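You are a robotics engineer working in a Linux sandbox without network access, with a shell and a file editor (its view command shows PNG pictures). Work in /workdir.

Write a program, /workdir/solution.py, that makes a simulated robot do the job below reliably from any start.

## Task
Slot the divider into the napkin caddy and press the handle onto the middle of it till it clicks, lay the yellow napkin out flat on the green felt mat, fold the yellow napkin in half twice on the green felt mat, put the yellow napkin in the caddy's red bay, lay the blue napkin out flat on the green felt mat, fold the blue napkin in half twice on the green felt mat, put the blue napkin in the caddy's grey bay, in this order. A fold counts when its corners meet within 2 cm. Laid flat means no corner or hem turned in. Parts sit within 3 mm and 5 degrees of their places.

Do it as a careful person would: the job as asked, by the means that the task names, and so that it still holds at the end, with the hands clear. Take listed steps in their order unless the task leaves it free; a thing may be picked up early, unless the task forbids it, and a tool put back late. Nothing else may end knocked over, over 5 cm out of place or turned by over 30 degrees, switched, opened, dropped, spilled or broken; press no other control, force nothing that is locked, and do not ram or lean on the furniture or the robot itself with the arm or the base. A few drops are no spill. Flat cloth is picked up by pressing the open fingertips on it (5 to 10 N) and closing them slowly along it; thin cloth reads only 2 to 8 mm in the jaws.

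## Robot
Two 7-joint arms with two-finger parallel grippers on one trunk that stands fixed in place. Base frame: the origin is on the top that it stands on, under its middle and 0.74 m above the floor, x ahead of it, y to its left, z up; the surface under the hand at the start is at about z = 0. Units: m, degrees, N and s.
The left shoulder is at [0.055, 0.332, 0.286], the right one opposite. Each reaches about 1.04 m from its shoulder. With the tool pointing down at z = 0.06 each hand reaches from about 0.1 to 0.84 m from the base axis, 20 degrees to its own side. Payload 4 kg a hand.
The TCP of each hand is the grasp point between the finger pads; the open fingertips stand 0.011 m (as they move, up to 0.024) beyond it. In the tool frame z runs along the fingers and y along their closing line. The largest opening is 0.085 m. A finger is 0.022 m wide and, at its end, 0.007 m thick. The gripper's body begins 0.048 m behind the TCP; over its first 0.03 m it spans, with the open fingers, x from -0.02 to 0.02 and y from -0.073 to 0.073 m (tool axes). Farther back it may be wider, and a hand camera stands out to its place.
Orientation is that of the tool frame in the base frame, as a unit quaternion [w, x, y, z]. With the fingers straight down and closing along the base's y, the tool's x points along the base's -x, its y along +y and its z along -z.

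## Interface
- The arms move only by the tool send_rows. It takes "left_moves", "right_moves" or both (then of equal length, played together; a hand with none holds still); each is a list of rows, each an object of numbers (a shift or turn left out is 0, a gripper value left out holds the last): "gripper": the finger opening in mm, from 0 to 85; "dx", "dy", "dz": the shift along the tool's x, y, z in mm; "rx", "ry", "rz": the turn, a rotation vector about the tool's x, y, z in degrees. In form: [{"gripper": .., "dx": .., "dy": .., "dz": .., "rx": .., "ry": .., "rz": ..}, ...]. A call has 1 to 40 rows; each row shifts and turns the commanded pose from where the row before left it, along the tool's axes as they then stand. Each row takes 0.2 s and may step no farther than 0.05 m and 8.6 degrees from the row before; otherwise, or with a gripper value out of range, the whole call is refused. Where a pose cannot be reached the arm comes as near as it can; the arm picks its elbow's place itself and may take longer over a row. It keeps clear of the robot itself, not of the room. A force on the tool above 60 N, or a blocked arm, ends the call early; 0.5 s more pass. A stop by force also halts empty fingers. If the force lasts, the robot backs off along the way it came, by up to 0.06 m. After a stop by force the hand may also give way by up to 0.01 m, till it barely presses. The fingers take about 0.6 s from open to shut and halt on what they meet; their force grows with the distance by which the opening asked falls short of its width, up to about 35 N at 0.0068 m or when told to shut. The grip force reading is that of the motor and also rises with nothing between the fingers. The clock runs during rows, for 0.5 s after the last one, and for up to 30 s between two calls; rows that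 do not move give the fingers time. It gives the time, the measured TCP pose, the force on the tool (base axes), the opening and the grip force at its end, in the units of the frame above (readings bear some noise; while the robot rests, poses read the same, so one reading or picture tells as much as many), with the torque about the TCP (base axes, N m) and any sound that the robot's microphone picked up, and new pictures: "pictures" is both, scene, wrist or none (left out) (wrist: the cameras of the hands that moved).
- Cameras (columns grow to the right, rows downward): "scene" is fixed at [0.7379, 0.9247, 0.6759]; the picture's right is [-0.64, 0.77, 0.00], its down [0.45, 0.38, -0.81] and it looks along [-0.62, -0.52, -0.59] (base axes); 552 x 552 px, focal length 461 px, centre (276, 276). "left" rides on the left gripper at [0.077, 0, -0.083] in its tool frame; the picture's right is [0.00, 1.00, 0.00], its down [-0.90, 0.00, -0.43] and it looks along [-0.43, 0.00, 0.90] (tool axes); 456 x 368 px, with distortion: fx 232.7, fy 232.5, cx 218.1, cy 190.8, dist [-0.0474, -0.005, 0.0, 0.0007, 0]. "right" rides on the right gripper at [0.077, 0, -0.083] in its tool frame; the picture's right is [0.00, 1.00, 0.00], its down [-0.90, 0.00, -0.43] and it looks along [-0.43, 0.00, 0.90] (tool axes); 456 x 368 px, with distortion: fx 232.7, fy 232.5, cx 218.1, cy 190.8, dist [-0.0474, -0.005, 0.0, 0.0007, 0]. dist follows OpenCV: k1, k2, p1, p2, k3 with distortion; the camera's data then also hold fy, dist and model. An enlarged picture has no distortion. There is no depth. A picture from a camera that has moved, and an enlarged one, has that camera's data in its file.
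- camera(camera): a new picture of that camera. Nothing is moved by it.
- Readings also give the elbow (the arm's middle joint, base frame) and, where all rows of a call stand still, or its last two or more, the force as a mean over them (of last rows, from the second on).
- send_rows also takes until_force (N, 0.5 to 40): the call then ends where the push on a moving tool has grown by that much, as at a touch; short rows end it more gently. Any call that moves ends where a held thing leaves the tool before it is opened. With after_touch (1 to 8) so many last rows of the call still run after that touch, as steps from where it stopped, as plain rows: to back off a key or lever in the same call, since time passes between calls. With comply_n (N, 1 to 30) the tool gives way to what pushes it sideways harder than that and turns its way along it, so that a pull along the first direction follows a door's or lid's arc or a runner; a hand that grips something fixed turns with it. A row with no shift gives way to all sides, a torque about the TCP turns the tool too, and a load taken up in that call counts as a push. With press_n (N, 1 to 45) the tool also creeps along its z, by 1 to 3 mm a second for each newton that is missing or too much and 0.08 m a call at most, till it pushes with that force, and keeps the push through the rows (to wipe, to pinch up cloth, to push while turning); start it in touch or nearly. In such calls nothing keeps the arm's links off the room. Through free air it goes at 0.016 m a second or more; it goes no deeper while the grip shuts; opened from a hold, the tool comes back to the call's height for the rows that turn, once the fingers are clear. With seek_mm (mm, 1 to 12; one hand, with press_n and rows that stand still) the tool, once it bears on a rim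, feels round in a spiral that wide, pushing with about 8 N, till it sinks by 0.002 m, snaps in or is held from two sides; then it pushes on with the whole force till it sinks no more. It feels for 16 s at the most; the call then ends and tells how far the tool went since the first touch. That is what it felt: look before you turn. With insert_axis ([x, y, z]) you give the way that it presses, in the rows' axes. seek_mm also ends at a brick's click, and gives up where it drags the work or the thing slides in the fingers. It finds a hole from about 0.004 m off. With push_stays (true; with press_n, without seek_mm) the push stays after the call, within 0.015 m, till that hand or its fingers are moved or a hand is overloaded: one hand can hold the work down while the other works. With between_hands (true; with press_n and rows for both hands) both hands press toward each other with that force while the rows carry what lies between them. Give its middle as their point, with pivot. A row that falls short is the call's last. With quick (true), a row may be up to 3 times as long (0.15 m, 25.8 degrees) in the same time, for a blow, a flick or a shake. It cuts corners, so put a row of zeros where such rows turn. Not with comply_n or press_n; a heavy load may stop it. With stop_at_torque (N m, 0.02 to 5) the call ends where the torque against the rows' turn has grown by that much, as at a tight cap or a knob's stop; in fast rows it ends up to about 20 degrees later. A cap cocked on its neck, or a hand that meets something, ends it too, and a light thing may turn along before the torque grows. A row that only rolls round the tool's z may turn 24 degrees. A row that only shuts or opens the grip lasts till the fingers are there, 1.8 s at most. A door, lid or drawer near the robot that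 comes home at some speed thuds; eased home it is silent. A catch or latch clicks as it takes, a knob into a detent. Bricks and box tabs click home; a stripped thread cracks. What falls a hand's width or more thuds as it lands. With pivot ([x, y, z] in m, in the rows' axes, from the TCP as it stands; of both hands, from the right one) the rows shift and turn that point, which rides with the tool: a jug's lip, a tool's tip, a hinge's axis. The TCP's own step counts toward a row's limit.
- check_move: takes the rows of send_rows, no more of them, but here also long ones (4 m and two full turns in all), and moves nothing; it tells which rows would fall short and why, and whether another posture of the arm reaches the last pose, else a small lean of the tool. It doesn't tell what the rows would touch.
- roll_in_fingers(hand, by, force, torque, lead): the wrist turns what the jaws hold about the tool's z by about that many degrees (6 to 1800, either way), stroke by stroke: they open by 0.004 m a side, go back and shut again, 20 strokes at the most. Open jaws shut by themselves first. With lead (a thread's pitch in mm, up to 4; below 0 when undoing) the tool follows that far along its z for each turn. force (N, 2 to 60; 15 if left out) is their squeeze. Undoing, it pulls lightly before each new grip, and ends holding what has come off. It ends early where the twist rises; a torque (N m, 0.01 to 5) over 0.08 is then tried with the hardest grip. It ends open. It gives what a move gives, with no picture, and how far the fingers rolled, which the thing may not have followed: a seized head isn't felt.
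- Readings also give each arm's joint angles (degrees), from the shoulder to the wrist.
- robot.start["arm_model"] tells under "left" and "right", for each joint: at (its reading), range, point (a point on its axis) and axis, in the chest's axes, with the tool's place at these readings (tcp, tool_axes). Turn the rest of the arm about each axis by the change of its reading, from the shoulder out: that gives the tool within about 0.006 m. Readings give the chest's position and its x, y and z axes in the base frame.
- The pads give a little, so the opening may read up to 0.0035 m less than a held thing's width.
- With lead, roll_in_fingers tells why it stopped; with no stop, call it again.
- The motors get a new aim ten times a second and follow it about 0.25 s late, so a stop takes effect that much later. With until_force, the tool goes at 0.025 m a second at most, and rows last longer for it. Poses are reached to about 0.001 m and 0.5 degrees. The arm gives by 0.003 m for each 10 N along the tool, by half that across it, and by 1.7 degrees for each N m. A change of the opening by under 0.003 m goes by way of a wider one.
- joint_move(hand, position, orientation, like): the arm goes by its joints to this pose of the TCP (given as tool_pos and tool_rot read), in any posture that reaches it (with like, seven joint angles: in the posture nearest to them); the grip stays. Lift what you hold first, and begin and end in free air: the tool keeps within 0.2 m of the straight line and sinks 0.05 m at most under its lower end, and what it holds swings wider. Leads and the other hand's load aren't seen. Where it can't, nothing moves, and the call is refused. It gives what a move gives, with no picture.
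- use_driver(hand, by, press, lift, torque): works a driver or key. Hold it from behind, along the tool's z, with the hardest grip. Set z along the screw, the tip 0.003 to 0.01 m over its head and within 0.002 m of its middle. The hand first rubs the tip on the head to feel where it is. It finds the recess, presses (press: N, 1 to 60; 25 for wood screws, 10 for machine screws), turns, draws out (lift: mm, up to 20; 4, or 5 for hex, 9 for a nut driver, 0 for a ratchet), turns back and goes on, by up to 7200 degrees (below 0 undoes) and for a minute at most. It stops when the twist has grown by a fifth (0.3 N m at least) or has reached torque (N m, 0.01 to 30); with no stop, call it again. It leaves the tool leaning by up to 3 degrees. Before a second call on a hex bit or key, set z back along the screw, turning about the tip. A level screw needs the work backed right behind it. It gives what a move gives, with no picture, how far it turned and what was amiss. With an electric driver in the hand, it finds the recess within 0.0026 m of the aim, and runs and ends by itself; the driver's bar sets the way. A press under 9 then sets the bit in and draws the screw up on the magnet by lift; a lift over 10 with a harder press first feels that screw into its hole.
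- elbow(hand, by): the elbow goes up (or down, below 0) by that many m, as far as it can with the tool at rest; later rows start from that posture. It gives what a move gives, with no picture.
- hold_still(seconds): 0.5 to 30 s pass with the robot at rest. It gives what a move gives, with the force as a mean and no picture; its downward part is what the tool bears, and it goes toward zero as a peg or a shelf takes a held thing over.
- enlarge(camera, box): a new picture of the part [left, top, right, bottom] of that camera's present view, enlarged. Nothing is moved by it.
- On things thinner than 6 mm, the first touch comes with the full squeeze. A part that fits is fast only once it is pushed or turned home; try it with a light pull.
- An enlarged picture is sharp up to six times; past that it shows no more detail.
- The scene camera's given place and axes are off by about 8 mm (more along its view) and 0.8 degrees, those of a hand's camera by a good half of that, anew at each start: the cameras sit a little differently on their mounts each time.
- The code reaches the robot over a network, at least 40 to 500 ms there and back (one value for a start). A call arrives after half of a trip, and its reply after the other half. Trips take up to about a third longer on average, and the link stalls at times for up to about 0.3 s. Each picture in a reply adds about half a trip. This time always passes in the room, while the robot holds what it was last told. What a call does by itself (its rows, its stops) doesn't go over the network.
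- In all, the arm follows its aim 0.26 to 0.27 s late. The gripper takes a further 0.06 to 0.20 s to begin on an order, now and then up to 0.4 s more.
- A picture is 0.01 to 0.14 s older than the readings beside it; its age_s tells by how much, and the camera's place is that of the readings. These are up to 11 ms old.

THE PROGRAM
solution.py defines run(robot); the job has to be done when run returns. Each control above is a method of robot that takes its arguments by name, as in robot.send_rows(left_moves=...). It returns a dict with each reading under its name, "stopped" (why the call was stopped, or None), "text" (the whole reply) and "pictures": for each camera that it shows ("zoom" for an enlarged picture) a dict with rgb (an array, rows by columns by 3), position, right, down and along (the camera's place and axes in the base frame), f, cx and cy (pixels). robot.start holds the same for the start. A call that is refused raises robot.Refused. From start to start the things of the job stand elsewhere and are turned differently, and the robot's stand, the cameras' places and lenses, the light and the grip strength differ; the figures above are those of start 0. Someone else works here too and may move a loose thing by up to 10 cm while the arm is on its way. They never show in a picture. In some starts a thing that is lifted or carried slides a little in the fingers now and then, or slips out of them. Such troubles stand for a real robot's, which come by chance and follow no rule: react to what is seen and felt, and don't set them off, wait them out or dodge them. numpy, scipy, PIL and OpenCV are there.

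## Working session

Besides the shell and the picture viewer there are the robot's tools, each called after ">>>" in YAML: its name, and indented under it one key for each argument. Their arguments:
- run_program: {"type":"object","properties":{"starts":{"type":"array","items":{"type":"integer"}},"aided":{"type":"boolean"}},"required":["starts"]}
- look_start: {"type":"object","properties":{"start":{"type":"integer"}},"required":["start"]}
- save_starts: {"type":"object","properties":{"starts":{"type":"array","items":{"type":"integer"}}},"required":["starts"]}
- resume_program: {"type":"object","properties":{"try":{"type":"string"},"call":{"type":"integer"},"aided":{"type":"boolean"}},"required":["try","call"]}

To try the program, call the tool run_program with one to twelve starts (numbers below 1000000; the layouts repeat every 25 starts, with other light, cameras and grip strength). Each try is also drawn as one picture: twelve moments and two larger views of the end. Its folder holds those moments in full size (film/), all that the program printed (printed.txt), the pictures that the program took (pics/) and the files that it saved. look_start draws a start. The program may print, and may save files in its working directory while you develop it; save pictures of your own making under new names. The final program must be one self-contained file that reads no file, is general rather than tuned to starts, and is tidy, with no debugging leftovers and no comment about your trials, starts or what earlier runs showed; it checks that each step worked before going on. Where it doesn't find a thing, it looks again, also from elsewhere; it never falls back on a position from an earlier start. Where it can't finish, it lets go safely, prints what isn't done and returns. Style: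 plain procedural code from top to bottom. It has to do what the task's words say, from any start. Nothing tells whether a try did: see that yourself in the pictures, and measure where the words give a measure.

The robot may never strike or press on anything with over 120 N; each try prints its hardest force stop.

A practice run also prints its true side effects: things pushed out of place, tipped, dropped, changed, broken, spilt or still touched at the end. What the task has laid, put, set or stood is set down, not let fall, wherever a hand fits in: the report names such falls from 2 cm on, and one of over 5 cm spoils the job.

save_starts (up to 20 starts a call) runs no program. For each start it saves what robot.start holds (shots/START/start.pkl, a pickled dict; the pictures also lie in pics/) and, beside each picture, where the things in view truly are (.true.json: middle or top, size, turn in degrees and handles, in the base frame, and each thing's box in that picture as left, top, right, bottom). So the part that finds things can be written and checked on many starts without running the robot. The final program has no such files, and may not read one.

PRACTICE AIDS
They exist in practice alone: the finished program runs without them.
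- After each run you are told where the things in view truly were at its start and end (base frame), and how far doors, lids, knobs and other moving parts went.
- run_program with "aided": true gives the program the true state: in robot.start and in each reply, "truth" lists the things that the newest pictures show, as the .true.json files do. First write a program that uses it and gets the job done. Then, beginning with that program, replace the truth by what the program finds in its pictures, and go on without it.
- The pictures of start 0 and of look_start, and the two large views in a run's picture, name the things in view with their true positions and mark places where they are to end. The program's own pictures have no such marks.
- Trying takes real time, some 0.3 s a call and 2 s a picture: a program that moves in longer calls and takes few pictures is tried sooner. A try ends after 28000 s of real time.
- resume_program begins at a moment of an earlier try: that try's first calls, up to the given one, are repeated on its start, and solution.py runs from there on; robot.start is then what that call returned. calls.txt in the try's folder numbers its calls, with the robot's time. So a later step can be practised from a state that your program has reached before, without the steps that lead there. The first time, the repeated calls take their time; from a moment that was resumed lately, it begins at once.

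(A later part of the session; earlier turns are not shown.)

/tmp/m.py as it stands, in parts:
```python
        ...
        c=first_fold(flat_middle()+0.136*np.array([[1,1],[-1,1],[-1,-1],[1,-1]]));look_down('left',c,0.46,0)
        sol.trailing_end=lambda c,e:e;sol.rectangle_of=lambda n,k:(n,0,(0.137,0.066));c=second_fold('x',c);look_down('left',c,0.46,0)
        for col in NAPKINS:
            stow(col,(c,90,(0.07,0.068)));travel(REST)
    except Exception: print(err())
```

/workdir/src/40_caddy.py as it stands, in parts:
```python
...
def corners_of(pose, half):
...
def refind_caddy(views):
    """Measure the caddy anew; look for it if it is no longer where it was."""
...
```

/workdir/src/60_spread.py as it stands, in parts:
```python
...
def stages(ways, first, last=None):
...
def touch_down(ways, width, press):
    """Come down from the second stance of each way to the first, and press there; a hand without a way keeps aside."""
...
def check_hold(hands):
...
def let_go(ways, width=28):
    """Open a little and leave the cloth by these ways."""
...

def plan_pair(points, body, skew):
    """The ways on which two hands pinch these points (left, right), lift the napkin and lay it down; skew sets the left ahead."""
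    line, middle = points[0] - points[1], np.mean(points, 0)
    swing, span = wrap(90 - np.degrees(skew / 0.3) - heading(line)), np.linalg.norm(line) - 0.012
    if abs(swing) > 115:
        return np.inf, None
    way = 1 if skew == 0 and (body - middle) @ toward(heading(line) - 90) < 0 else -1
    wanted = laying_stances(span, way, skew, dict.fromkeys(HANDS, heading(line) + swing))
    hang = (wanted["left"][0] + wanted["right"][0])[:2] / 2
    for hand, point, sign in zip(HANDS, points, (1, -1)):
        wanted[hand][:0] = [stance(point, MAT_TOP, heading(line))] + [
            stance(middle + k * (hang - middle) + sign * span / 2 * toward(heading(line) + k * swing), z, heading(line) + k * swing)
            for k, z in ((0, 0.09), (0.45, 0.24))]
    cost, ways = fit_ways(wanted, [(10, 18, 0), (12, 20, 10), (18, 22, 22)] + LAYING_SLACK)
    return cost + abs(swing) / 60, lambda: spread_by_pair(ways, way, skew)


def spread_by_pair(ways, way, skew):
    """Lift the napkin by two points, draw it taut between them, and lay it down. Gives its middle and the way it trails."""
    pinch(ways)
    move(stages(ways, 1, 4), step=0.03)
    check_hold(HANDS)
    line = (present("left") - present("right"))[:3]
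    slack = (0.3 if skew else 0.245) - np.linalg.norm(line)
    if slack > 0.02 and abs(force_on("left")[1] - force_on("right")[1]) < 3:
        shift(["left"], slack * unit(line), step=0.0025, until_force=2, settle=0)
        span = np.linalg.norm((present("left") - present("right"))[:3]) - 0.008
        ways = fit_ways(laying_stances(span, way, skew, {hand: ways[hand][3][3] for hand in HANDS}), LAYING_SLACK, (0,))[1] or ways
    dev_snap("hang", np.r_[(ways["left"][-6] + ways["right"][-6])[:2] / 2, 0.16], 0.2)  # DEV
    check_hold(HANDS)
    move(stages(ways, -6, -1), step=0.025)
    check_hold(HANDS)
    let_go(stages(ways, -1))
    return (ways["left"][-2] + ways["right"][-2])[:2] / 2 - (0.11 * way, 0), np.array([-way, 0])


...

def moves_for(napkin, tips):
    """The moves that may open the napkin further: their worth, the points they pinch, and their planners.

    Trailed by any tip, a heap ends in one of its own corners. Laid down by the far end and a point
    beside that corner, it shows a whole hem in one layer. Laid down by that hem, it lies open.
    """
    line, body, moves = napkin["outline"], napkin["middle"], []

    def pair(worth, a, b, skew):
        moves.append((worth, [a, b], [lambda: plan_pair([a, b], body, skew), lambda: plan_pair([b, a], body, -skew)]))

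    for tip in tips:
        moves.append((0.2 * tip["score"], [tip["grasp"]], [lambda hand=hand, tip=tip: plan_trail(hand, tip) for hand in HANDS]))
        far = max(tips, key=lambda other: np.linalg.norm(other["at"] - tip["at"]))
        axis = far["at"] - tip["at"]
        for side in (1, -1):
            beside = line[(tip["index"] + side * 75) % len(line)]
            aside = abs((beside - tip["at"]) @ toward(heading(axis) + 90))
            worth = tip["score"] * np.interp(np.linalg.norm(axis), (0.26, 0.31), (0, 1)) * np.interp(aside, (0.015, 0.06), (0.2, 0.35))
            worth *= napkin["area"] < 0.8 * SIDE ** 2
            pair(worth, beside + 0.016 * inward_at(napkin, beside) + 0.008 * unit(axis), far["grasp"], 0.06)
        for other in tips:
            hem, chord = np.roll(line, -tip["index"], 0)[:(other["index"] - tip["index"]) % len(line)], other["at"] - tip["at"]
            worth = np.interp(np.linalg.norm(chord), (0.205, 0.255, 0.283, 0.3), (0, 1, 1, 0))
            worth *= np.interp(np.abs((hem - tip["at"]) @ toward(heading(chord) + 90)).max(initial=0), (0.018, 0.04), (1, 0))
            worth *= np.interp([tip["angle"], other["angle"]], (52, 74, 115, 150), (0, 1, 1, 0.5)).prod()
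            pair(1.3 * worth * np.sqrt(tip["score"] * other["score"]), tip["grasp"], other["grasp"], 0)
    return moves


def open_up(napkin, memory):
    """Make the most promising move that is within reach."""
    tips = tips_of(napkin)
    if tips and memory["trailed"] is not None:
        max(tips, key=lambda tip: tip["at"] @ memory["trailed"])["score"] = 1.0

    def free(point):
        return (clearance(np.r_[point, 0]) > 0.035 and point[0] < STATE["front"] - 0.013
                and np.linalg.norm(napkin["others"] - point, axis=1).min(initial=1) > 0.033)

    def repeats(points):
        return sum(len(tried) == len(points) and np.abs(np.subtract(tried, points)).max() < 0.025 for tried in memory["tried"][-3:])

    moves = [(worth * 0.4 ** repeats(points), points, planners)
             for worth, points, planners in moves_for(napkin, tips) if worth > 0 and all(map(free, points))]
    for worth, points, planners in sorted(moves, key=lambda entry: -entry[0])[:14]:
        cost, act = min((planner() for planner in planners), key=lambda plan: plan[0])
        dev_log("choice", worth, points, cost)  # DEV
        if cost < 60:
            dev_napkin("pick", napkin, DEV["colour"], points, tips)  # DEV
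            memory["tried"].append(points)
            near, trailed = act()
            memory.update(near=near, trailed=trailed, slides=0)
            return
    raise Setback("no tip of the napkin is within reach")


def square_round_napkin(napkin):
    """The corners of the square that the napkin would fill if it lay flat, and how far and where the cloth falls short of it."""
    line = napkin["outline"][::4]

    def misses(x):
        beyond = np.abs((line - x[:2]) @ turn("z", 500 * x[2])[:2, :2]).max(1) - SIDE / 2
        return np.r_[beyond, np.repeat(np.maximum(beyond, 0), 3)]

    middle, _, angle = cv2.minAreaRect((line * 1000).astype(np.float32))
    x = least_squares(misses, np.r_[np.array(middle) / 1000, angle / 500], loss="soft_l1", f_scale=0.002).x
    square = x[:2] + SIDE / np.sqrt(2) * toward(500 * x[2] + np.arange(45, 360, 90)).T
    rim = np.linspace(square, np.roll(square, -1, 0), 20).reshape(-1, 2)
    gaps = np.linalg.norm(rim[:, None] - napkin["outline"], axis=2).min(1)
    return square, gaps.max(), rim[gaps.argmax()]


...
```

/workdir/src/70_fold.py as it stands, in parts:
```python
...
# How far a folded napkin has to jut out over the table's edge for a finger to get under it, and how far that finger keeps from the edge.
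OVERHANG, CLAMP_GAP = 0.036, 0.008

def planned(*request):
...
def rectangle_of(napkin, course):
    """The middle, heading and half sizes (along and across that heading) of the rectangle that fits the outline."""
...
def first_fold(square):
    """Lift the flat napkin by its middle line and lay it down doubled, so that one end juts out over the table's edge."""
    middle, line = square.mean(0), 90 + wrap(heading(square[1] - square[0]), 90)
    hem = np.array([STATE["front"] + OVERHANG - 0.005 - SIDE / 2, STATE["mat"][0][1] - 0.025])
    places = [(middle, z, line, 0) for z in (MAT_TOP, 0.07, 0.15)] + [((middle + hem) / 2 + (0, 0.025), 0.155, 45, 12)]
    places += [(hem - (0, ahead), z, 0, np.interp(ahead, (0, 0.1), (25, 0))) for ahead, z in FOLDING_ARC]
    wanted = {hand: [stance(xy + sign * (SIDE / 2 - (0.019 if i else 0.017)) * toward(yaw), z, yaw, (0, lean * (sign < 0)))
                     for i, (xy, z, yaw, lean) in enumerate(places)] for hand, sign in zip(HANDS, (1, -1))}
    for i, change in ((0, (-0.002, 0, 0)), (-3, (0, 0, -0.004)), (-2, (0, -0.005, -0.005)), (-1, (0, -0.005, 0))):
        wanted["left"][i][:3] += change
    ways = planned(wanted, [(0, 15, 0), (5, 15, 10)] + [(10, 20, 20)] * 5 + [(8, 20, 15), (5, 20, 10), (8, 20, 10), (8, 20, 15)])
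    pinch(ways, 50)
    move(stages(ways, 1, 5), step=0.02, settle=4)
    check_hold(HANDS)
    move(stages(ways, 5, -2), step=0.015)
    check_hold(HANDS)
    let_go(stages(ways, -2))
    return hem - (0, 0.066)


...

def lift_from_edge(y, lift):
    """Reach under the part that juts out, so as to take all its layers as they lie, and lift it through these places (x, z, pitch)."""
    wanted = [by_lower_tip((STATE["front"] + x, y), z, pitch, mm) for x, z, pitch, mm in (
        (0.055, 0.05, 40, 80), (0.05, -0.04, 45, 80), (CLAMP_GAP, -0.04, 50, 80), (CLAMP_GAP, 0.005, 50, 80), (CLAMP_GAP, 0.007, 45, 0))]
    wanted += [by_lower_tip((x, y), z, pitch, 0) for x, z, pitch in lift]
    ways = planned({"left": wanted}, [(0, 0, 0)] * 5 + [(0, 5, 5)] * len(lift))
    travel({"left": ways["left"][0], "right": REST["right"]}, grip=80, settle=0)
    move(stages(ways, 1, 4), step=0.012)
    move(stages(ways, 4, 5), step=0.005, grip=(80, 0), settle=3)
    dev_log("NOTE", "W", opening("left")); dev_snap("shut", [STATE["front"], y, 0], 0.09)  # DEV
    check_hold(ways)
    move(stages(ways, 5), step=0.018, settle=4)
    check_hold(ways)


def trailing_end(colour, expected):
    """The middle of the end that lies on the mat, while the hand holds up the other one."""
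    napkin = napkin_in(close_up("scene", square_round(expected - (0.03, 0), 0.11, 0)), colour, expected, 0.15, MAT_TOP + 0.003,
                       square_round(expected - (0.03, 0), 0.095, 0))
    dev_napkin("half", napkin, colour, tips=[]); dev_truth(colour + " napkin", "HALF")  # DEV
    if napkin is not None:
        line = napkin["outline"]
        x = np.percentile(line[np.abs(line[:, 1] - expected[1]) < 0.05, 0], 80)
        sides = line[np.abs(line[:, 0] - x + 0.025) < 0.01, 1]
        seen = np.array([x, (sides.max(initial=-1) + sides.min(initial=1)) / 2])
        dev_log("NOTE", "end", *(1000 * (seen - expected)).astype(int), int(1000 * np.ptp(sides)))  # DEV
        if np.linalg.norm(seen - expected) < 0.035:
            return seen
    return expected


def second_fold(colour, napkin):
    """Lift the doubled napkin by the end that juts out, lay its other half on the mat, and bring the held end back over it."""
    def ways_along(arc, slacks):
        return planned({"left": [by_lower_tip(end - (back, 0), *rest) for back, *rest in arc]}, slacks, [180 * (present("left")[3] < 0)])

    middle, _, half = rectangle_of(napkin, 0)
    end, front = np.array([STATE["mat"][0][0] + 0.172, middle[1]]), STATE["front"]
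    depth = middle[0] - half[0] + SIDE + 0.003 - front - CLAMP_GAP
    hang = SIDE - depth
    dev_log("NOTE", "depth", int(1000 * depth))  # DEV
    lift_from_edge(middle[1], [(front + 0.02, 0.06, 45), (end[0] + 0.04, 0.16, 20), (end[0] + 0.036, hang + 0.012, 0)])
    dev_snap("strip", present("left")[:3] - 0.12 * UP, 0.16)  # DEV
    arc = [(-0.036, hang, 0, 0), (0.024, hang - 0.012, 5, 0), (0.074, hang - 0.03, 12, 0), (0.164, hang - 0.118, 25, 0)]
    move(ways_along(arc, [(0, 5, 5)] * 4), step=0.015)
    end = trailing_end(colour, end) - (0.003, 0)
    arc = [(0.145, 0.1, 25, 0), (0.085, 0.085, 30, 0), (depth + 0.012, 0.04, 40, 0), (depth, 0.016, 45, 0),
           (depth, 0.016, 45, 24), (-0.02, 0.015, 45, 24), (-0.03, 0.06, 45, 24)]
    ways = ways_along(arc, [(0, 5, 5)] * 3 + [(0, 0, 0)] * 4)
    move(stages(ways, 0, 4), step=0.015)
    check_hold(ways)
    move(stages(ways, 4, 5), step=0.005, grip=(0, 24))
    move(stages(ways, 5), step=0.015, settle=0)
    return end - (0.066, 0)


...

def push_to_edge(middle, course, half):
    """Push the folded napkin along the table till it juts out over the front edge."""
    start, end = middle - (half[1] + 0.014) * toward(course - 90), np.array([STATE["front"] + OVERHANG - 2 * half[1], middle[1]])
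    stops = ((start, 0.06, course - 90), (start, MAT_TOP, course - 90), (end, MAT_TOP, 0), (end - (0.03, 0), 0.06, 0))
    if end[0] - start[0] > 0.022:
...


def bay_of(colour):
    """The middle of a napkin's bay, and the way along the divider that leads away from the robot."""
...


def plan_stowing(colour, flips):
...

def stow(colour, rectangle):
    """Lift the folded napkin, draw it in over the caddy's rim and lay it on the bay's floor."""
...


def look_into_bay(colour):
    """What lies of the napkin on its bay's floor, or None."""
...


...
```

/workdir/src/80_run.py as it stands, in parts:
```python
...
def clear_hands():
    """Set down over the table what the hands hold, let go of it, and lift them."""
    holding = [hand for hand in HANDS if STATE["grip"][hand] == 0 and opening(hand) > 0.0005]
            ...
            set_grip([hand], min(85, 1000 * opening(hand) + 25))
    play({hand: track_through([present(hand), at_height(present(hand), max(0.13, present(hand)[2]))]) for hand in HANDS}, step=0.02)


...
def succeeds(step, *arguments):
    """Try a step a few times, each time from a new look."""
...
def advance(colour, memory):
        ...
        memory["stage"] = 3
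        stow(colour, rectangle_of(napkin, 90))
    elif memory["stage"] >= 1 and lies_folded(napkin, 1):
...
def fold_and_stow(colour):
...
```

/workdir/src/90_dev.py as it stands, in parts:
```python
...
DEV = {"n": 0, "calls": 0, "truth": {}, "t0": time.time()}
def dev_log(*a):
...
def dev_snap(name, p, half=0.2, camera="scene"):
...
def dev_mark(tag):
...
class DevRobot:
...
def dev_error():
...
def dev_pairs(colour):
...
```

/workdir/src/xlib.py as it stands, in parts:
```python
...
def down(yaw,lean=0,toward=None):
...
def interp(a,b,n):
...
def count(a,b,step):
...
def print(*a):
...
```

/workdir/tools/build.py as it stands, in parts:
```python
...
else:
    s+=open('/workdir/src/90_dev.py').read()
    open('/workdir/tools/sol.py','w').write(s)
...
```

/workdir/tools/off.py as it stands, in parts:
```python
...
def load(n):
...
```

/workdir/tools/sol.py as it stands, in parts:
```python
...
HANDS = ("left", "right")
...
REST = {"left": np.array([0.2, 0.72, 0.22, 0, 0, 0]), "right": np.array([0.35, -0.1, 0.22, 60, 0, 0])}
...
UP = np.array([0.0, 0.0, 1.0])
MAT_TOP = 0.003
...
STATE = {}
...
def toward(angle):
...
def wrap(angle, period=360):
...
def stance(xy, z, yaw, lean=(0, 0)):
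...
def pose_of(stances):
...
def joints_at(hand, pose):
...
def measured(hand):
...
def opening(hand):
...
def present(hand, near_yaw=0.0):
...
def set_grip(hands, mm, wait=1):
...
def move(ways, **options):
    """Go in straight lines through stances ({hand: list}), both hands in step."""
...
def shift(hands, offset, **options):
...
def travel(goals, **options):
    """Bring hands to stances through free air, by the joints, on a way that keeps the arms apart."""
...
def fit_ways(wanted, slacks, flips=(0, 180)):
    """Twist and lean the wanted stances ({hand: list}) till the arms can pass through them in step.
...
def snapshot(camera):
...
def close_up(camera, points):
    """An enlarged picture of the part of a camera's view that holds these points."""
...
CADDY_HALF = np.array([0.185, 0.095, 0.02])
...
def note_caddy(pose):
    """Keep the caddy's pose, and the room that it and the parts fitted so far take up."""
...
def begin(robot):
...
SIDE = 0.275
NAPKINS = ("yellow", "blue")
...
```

View /workdir/view/a.png

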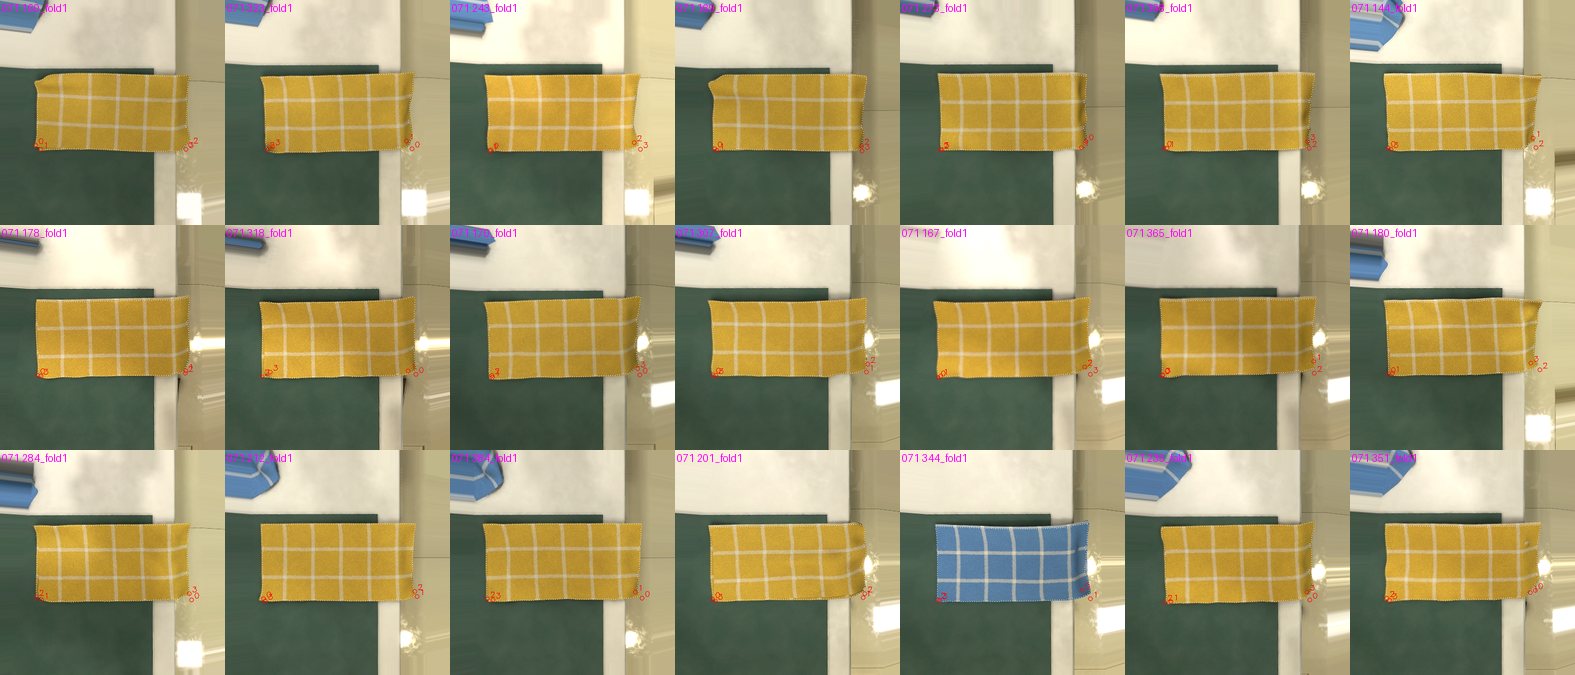

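```bash
cd /workdir && head -c 900 runs/071_start616/calls.txt; echo; sed -n 1p runs/071_start616/calls.log | cut -c150-700; python3 - <<'E'
import pickle,glob,numpy as np
for f in sorted(glob.glob('/workdir/shots/*/start.pkl'),key=lambda f:int(f.split('/')[-2])):
    s=pickle.load(open(f,'rb'));print(f.split('/')[-2],np.round(s['left_tool_pos'],2),np.round(s['left_joint angles']).astype(int),np.round(s['right_tool_pos'],2),np.round(s['right_joint angles']).astype(int))
E
python3 tools/mont.py a 6 260 $(ls runs/071_start604/d/*_{slide,stroke}.png | sort | tail -n 14 | sed -n '1p;3p;5p;8p;11p;14p') $(ls runs/071_start611/d/{2,3}*_{slide,stroke}.png | sort | sed -n '2p;3p;5p;7p;10p;12p')
```

```text
1 4.7 s send_rows
2 6.9 s send_rows
3 8.0 s send_rows
4 10.2 s send_rows
5 11.4 s send_rows
6 13.5 s send_rows
7 14.5 s send_rows
8 16.6 s send_rows
9 17.8 s send_rows
10 20.0 s send_rows
11 21.1 s send_rows
12 23.3 s send_rows

f reach, approached as far as the arm can': 'row 17 (row 17: joint 1 at its end (1 is at the shoulder); short by 0.01 m and 3.0 degrees)'}
0 [0.07 0.8  0.3 ] [-71  24  28  80 -11  79 -80] [0.37 0.06 0.33] [ 52  26   1  68  -1  85 129]
1 [0.06 0.68 0.34] [-87   5   3  96   0  80 -90] [0.37 0.06 0.28] [ 52  27   2  75  -1  78 129]
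2 [0.06 0.8  0.25] [-80  25  14  85  -6  71 -85] [0.45 0.09 0.28] [ 50  38   8  58  -5  84 136]
3 [0.06 0.68 0.35] [-87   5   4  94   0  82 -90] [0.37 0.05 0.31] [ 52  25   3  72  -2  82 131]
4 [0.06 0.8  0.31] [-76  23  20  78  -8  80 -83] [0.37 0.05 0.27] [ 50  26   0  79   0  75 130]
5 [0.06 0.68 0.35] [-81   5  10  94  -1  81 -89] [0.37 0.05 0.33] [ 52  25   2  69  -1  86 130]
6 [0.06 0.8  0.26] [-81  25  13  85  -6  71 -85] [0.38 0.01 0.27] [ 45  23  -3  85   1  72 132]
7 [0.06 0.68 0.33] [-85   5   5  97   0  78 -90] [0.38 0.   0.25] [ 45  23  -2  88   1  69 133]
8 [0.06 0.68 0.33] [-86   5   5  96   0  78 -90] [0.37 0.05 0.31] [ 50  25   1  73   0  82 130]
9 [0.06 0.68 0.35] [-84   5   6  93   0  82 -90] [0.38 0.01 0.24] [ 45  24  -2  88   1  68 132]
10 [0.06 0.8  0.26] [-81  24  14  84  -6  72 -85] [0.37 0.06 0.22] [ 51  30  -1  83   1  68 128]
11 [0.06 0.8  0.3 ] [-71  24  28  80 -11  79 -80] [0.37 0.05 0.35] [ 52  25   3  66  -1  89 130]
12 [0.06 0.8  0.25] [-79  25  16  86  -7  70 -84] [0.37 0.04 0.24] [ 50  27   0  83   0  70 130]
13 [0.06 0.68 0.34] [-81   5  10  96  -1  79 -89] [0.37 0.03 0.24] [ 49  26   0  84   0  69 131]
14 [0.06 0.68 0.35] [-84   5   6  94   0  81 -90] [0.38 0.01 0.34] [ 48  21   2  74  -1  85 134]
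15 [0.06 0.68 0.35] [-82   4   9  94  -1  82 -89] [0.38 0.03 0.26] [ 48  25   0  83   0  72 131]
16 [0.06 0.68 0.32] [-87   5   3  98   0  77 -90] [0.38 0.   0.28] [ 46  22   0  84   0  74 134]
17 [0.06 0.8  0.28] [-81  24  13  82  -5  75 -86] [0.38 0.02 0.33] [ 48  23   0  74   0  83 132]
18 [0.06 0.68 0.33] [-86   5   5  96   0  78 -90] [0.38 0.03 0.25] [ 48  25   0  84   0  70 132]
19 [0.06 0.68 0.33] [-84   5   6  96   0  79 -89] [0.38 0.02 0.3 ] [ 50  22   4  79  -2  78 134]
20 [0.06 0.68 0.35] [-87   5   3  94   0  81 -90] [0.38 0.01 0.25] [ 45  24  -3  86   1  70 132]
21 [0.06 0.8  0.31] [-76  23  22  78  -8  81 -83] [0.37 0.05 0.32] [ 51  25   1  72   0  83 130]
22 [0.06 0.8  0.25] [-80  25  14  86  -6  70 -85] [0.37 0.06 0.28] [ 51  28   0  76   0  76 128]
23 [0.06 0.68 0.31] [-86   6   5 100   0  75 -90] [0.37 0.03 0.34] [ 50  23   2  71  -1  86 132]
24 [0.06 0.68 0.34] [-81   5  10  96  -1  80 -89] [0.37 0.04 0.28] [ 49  26   0  80   0  75 130]
25 [0.06 0.8  0.25] [-80  25  15  85  -6  71 -85] [0.37 0.05 0.27] [ 52  27   2  78  -1  75 130]
26 [0.06 0.68 0.34] [-84   5   7  95  -1  80 -89] [0.38 0.02 0.26] [ 46  24  -2  85   1  71 132]
27 [0.06 0.8  0.24] [-79  25  16  87  -7  69 -84] [0.37 0.04 0.25] [ 49  27  -1  82   1  71 130]
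50 [0.06 0.8  0.27] [-81  24  14  83  -6  74 -85] [0.38 0.02 0.33] [ 48  22   1  74   0  83 132]
51 [0.06 0.8  0.26] [-78  24  17  85  -7  72 -84] [0.38 0.02 0.32] [ 48  22   2  76  -1  82 133]ls: cannot access 'runs/071_start611/d/3*_stroke.png': No such file or directory
```

View /workdir/view/a.png

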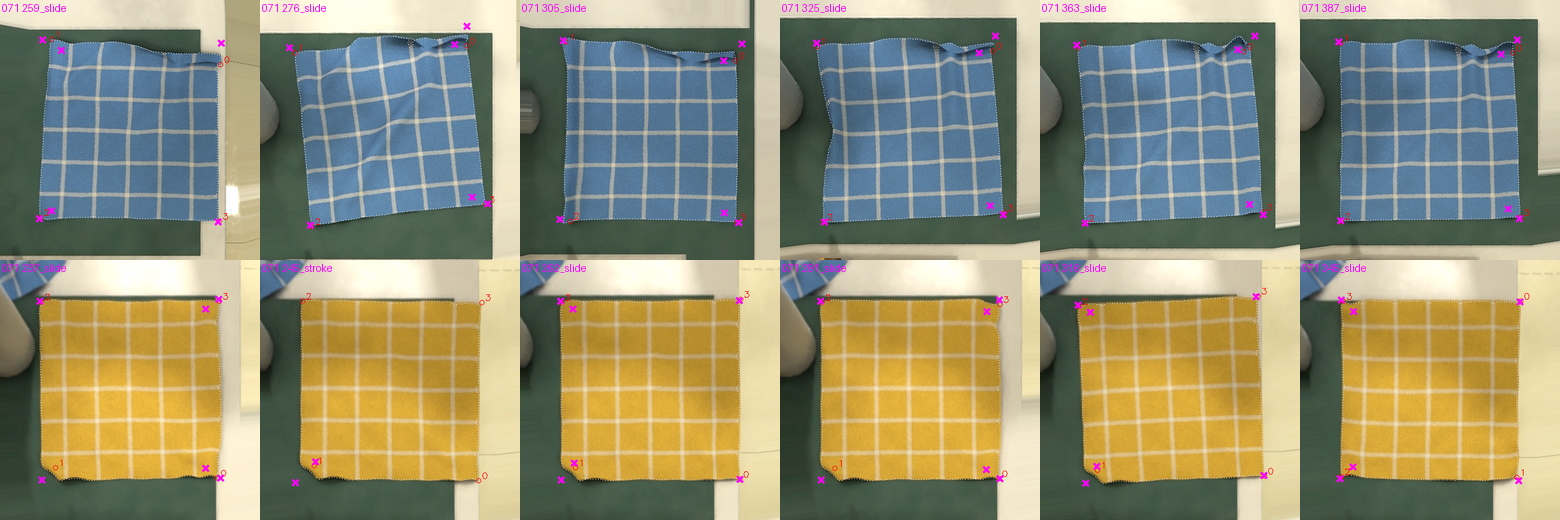

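```bash
cd /workdir && python3 - <<'E'
def sub(f,*pairs):
    s=open(f).read()
    for a,b in zip(pairs[::2],pairs[1::2]):
        assert s.count(a)==1,(f,a,s.count(a))
        s=s.replace(a,b)
    open(f,'w').write(s)
def between(f,a,b,new):
    s=open(f).read();i=s.index(a);j=s.index(b,i);open(f,'w').write(s[:i]+new+s[j:])
open('tools/ed.py','w').write('''def sub(f,*pairs):
    s=open(f).read()
    for a,b in zip(pairs[::2],pairs[1::2]):
        assert s.count(a)==1,(f,a,s.count(a))
        s=s.replace(a,b)
    open(f,'w').write(s)
def between(f,a,b,new):
    s=open(f).read();i=s.index(a);j=s.index(b,i);open(f,'w').write(s[:i]+new+s[j:])
''')
F='src/70_fold.py'
sub(F,"OVERHANG, CLAMP_GAP = 0.036, 0.008","OVERHANG, CLAMP_GAP = 0.027, 0.004",
'''    wanted = {hand: [stance(xy + sign * (SIDE / 2 - (0.019 if i else 0.017)) * toward(yaw), z, yaw, (0, lean * (sign < 0)))
                     for i, (xy, z, yaw, lean) in enumerate(places)] for hand, sign in zip(HANDS, (1, -1))}
    for i, change in ((0, (-0.002, 0, 0)), (-3, (0, 0, -0.004)), (-2, (0, -0.005, -0.005)), (-1, (0, -0.005, 0))):
        wanted["left"][i][:3] += change
''','''    wanted = {hand: [stance(xy + sign * (SIDE / 2 - inset - 0.002 * (i > 0)) * toward(yaw), z, yaw, (0, lean * (sign < 0)))
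                     for i, (xy, z, yaw, lean) in enumerate(places)] for hand, sign, inset in (("left", 1, DEV.get("inset", 0.038)), ("right", -1, 0.017))}
''',
"def lift_from_edge(y, lift):","def lift_from_edge(y, lift, flips=(0, 180)):",
"[(0, 0, 0)] * 5 + [(0, 5, 5)] * len(lift))","[(0, 0, 0)] * 5 + [(0, 5, 5)] * len(lift), flips)",
'''def trailing_end(colour, expected):
    """The middle of the end that lies on the mat, while the hand holds up the other one."""''','''def front_end(colour, expected):
    """The middle of the napkin's end that lies toward the table's edge, as the scene camera sees it past the hand."""''',
"end = trailing_end(colour, end)","end = front_end(colour, end)")
between(F,"def push_to_edge","def bay_of",'''def push_to_edge(colour, napkin):
    """Push the folded napkin by its fold till its open end juts out over the table's edge. Gives the middle of that end."""
    middle, course, half = rectangle_of(napkin, 0)
    goal = np.array([STATE["front"] + OVERHANG + 0.005, middle[1]])
    start, end = middle - (half[0] + 0.01) * toward(course), goal - (2 * half[0], 0)
    stops = ((start, MAT_TOP, course), (start, 0.06, course), (end, MAT_TOP, 0))
    way = planned({"left": [stance(xy, z, yaw, -20 * toward(yaw)) for xy, z, yaw in stops]}, [(0, 5, 0)] * 3)["left"]
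    touch_down({"left": way}, 70, 4)
    move({"left": [present("left", way[0][3]) + way[2] - way[0]]}, step=0.007, press_n=4)
    for _ in range(3):
        dev_log("NOTE", "ov", *dev_overhang(colour))  # DEV
        short = (goal - front_end(colour, goal - (0.01, 0)))[0]
        if short < 0.004:
            break
        shift(["left"], (short, 0, 0), step=0.005, press_n=4)
    dev_snap("pushed", np.r_[STATE["front"] - 0.03, middle[1], 0.0], 0.1)  # DEV
    move({"left": [present("left") + np.r_[-back, 0, up, 0, 0, 0] for back, up in ((0.005, 0.003), (0.03, 0.006), (0.03, 0.06))]}, step=0.015)
    dev_log("NOTE", "PU", dev_pairs(colour)[-1], "ov", *dev_overhang(colour))  # DEV
    return front_end(colour, goal)


''')
between(F,"def stow(","def look_into_bay",'''def stow(colour, napkin):
    """Lift the folded napkin by its open end, draw it in over the caddy's rim and lay it on the bay's floor, the same side up."""
    above = plan_stowing(colour, (0, 180))["left"][0]
    flips = [180 * (abs(wrap(above[3])) < 90)]
    lift = [(STATE["front"] - back, z, pitch) for back, z, pitch in ((0.015, 0.05, 40), (0.06, 0.1, 15), (0.09, 0.13, 0), (0.1, 0.19, 0))]
    lift_from_edge(push_to_edge(colour, napkin)[1], lift, flips)
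    travel({"left": above}, step=0.025, settle=4)
    dev_snap("hang", present("left")[:3] - 0.07 * UP, 0.13); dev_log("NOTE", "H", dev_pairs(colour)[-1], opening("left")); dev_mark("hang")  # DEV
    check_hold(["left"])
    refind_caddy([close_up("scene", corners_of(STATE["caddy"], CADDY_HALF + 0.03)), snapshot("left")])
    ways = plan_stowing(colour, flips)
    move(stages(ways, 0, -2), step=0.015)
    dev_snap("laid", np.r_[bay_of(colour)[0], 0.02], 0.12); dev_log("NOTE", "L", dev_pairs(colour)[-1])  # DEV
    check_hold(ways)
    let_go(stages(ways, -2))


''')
sub('src/80_run.py',"stow(colour, rectangle_of(napkin, 90))","stow(colour, napkin)",
'''max(0.13, present(hand)[2]))]) for hand in HANDS}, step=0.02)
''','''max(0.16, present(hand)[2]))]) for hand in HANDS}, step=0.02)
    for hand, sign in zip(HANDS, (-1, 1)):
        angles, (pos, rot) = STATE["reply"][hand + "_joint angles"], pose_of(REST[hand])
        if angles[1] < -5 or abs(angles[2]) > 75:
            like = np.insert(joints_at(hand, (pos, rot)), 2, 0) * [sign, 1, sign, 1, sign, 1, sign]
            STATE["reply"] = STATE["robot"].joint_move(hand=hand, position=pos.tolist(), like=like.tolist(),
                                                       orientation=np.roll(Rotation.from_matrix(rot).as_quat(), 1).tolist())
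            STATE["aim"][hand] = measured(hand)
''','''let go of it, and lift them."""''','''let go of it, lift them, and untwist an arm that has strayed from its posture."""''')
open('src/90_dev.py','a').write('''def dev_overhang(colour):
    if colour + " napkin" not in DEV["truth"]: return []
    snapshot("scene"); return (1000 * (np.array(DEV["truth"][colour + " napkin"]["own_corners"])[:, 0] - STATE["front"])).astype(int)
''')
S='src/60_spread.py'
sub(S,"def plan_pair(points, body, skew):","def plan_pair(points, body, skew, tug):",
"lambda: spread_by_pair(ways, way, skew)","lambda: spread_by_pair(ways, way, skew, tug)",
'''def spread_by_pair(ways, way, skew):
    """Lift the napkin by two points, draw it taut between them, and lay it down. Gives its middle and the way it trails."""''',
'''def spread_by_pair(ways, way, skew, tug):
    """Lift the napkin by two points, draw it taut (with a tug, to free a caught hem) and lay it down. Gives its middle and the way it trails."""''',
"slack = (0.3 if skew else 0.245)","slack = (0.3 if skew or tug else 0.245)",
"until_force=2, settle=0)","until_force=6 if tug else 2, settle=0)",
"def moves_for(napkin, tips):","def moves_for(napkin, tips, flaw):",
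'''it shows a whole hem in one layer. Laid down by that hem, it lies open.
''','''it shows a whole hem in one layer. Laid down by that hem, it lies open.
    If it lies open but for a flaw, the hem that is nearest to that is worth most.
''',
'''        moves.append((worth, [a, b], [lambda: plan_pair([a, b], body, skew), lambda: plan_pair([b, a], body, -skew)]))''',
'''        tug = flaw is not None
        worth *= np.interp(np.linalg.norm((a + b) / 2 - flaw), (0.06, 0.2), (5, 1)) if tug else 1
        moves.append((worth, [a, b], [lambda: plan_pair([a, b], body, skew, tug), lambda: plan_pair([b, a], body, -skew, tug)]))''',
"def open_up(napkin, memory):","def open_up(napkin, memory, flaw):",
"moves_for(napkin, tips) if","moves_for(napkin, tips, flaw) if",
'''        open_up(napkin, memory)''','''        open_up(napkin, memory, bare if share > 0.85 else None)''',
'''    return square, gaps.max(), rim[gaps.argmax()]''','''    bare = (gaps > 0.7 * gaps.max()) & (np.linalg.norm(rim - rim[gaps.argmax()], axis=1) < 0.08)
    return square, gaps.max(), rim[bare].mean(0)''')
E
cat > exp/r2.py <<'E'
seen_folded=lies_folded
def lies_folded(napkin,folds):
    seen_folded(napkin,folds);c=np.array(DEV['truth'][DEV['colour']+' napkin']['own_corners']);p=sorted(np.linalg.norm(c[i]-c[j]) for i in range(4) for j in range(i))
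    return p[-1]<0.035 if folds==2 else p[1]<0.028 and p[2]>0.22 and napkin['outline'][:,0].max()>STATE['front']+0.01
def run(robot):
    robot=DevRobot(robot);DEV['until']=440;begin(robot)
    try:
        DEV['inset']=(0.038,0.017)[int(os.getcwd()[-1])%2];dev_log('NOTE','inset',DEV['inset'])
        succeeds(survey);t=DEV['truth']['caddy handle'];c=t['centre'];g=bay_of('blue')[0]
        try:
            w=fit_ways({'left':[stance(c,z,t['yaw']) for z in (0.12,0.01,0.12)]+[stance(g,z,t['yaw']) for z in (0.12,0.052,0.13)]},[(0,10,0)]*6)[1]
            travel({'left':w['left'][0]},grip=45,settle=0);move(stages(w,1,2),step=0.025);set_grip(['left'],0);move(stages(w,2,5));let_go(stages(w,5),45)
        except Exception: dev_error();clear_hands()
        STATE['fitted']=2;note_caddy(STATE['caddy'])
        for colour in NAPKINS: fold_and_stow(colour);DEV['until']-=150*(STATE['reply']['t']>300)
    except Exception: dev_error()
E
sed -i 's/sol.trailing_end/sol.front_end/; s/stow(col,(c,90,(0.07,0.068)))/sol.rectangle_of=lambda n,k:(n,0,(0.069,0.066));stow(col,c)/' /tmp/m.py; python3 tools/build.py lib; timeout 500 python3 /tmp/m.py 0 1 3 5 9 2>&1 | cut -c1-250 | tail -n 45; grep -n "def refind_caddy" -A22 src/40_caddy.py
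```

```text
 0 first_ 3 | lift_f 1 | ways_a 0 | ways_a 0 | plan_s 3 | IndexError('index 3 is out of bounds for axis 0 with size 3') <module>:11>stow:1664>push_to_edge:1632>planned:1515

 1 first_ 3 | lift_f 1 | ways_a 0 | ways_a 0 | plan_s 3 | IndexError('index 3 is out of bounds for axis 0 with size 3') <module>:11>stow:1664>push_to_edge:1632>planned:1515

 3 first_ 2 | lift_f 1 | ways_a 0 | ways_a 0 | plan_s 0 | IndexError('index 3 is out of bounds for axis 0 with size 3') <module>:11>stow:1664>push_to_edge:1632>planned:1515

 5 first_ 7 | lift_f 0 | ways_a 1 | ways_a 0 | plan_s 0 | IndexError('index 3 is out of bounds for axis 0 with size 3') <module>:11>stow:1664>push_to_edge:1632>planned:1515

 9 first_ 7 | lift_f 0 | ways_a 1 | ways_a 0 | plan_s 0 | IndexError('index 3 is out of bounds for axis 0 with size 3') <module>:11>stow:1664>push_to_edge:1632>planned:1515
31:def refind_caddy(views):
32-    """Measure the caddy anew; look for it if it is no longer where it was."""
33-    (pose, share), = fit_things(views, [(caddy_edges, STATE["caddy"], LYING)], (0.008, 0.003))
34-    dev_log("refind", pose[0], heading(pose[1][:, 0]), share)  # DEV
35-    if share < 0.25 or np.linalg.norm(pose[0] - STATE["caddy"][0]) > 0.004:
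36-        scene = snapshot("scene")
37-        pose = rough_caddy(scene)
38-        if pose is None:
39-            raise Setback("the caddy is not in sight")
40-        (pose, share), = fit_things(views + [scene], [(caddy_edges, pose, LYING)], (0.015, 0.006, 0.003))
41-    note_caddy(pose)
42-
43-
44-def caddy_walls():
45-    """The pose and the half sizes of each of the caddy's walls."""
46-    for outward in np.array([[1, 0, 0], [-1, 0, 0], [0, 1, 0], [0, -1, 0]]):
47-        yield joined(STATE["caddy"], (outward * (CADDY_HALF - 0.0035), np.eye(3))), np.where(outward, 0.0035, CADDY_HALF)
48-
49-
50-def sift_poses(views):
51-    """Of many random poses of the divider, lying, leaning or standing, the one that covers most wood in every view."""
52-    plate = np.array([[x, 0, z] for x in np.linspace(-1, 1, 13) for z in np.linspace(-1, 1, 5)]) * DIVIDER_HALF
53-    evidence, seeds, dice = [], [], np.random.default_rng(0)
```

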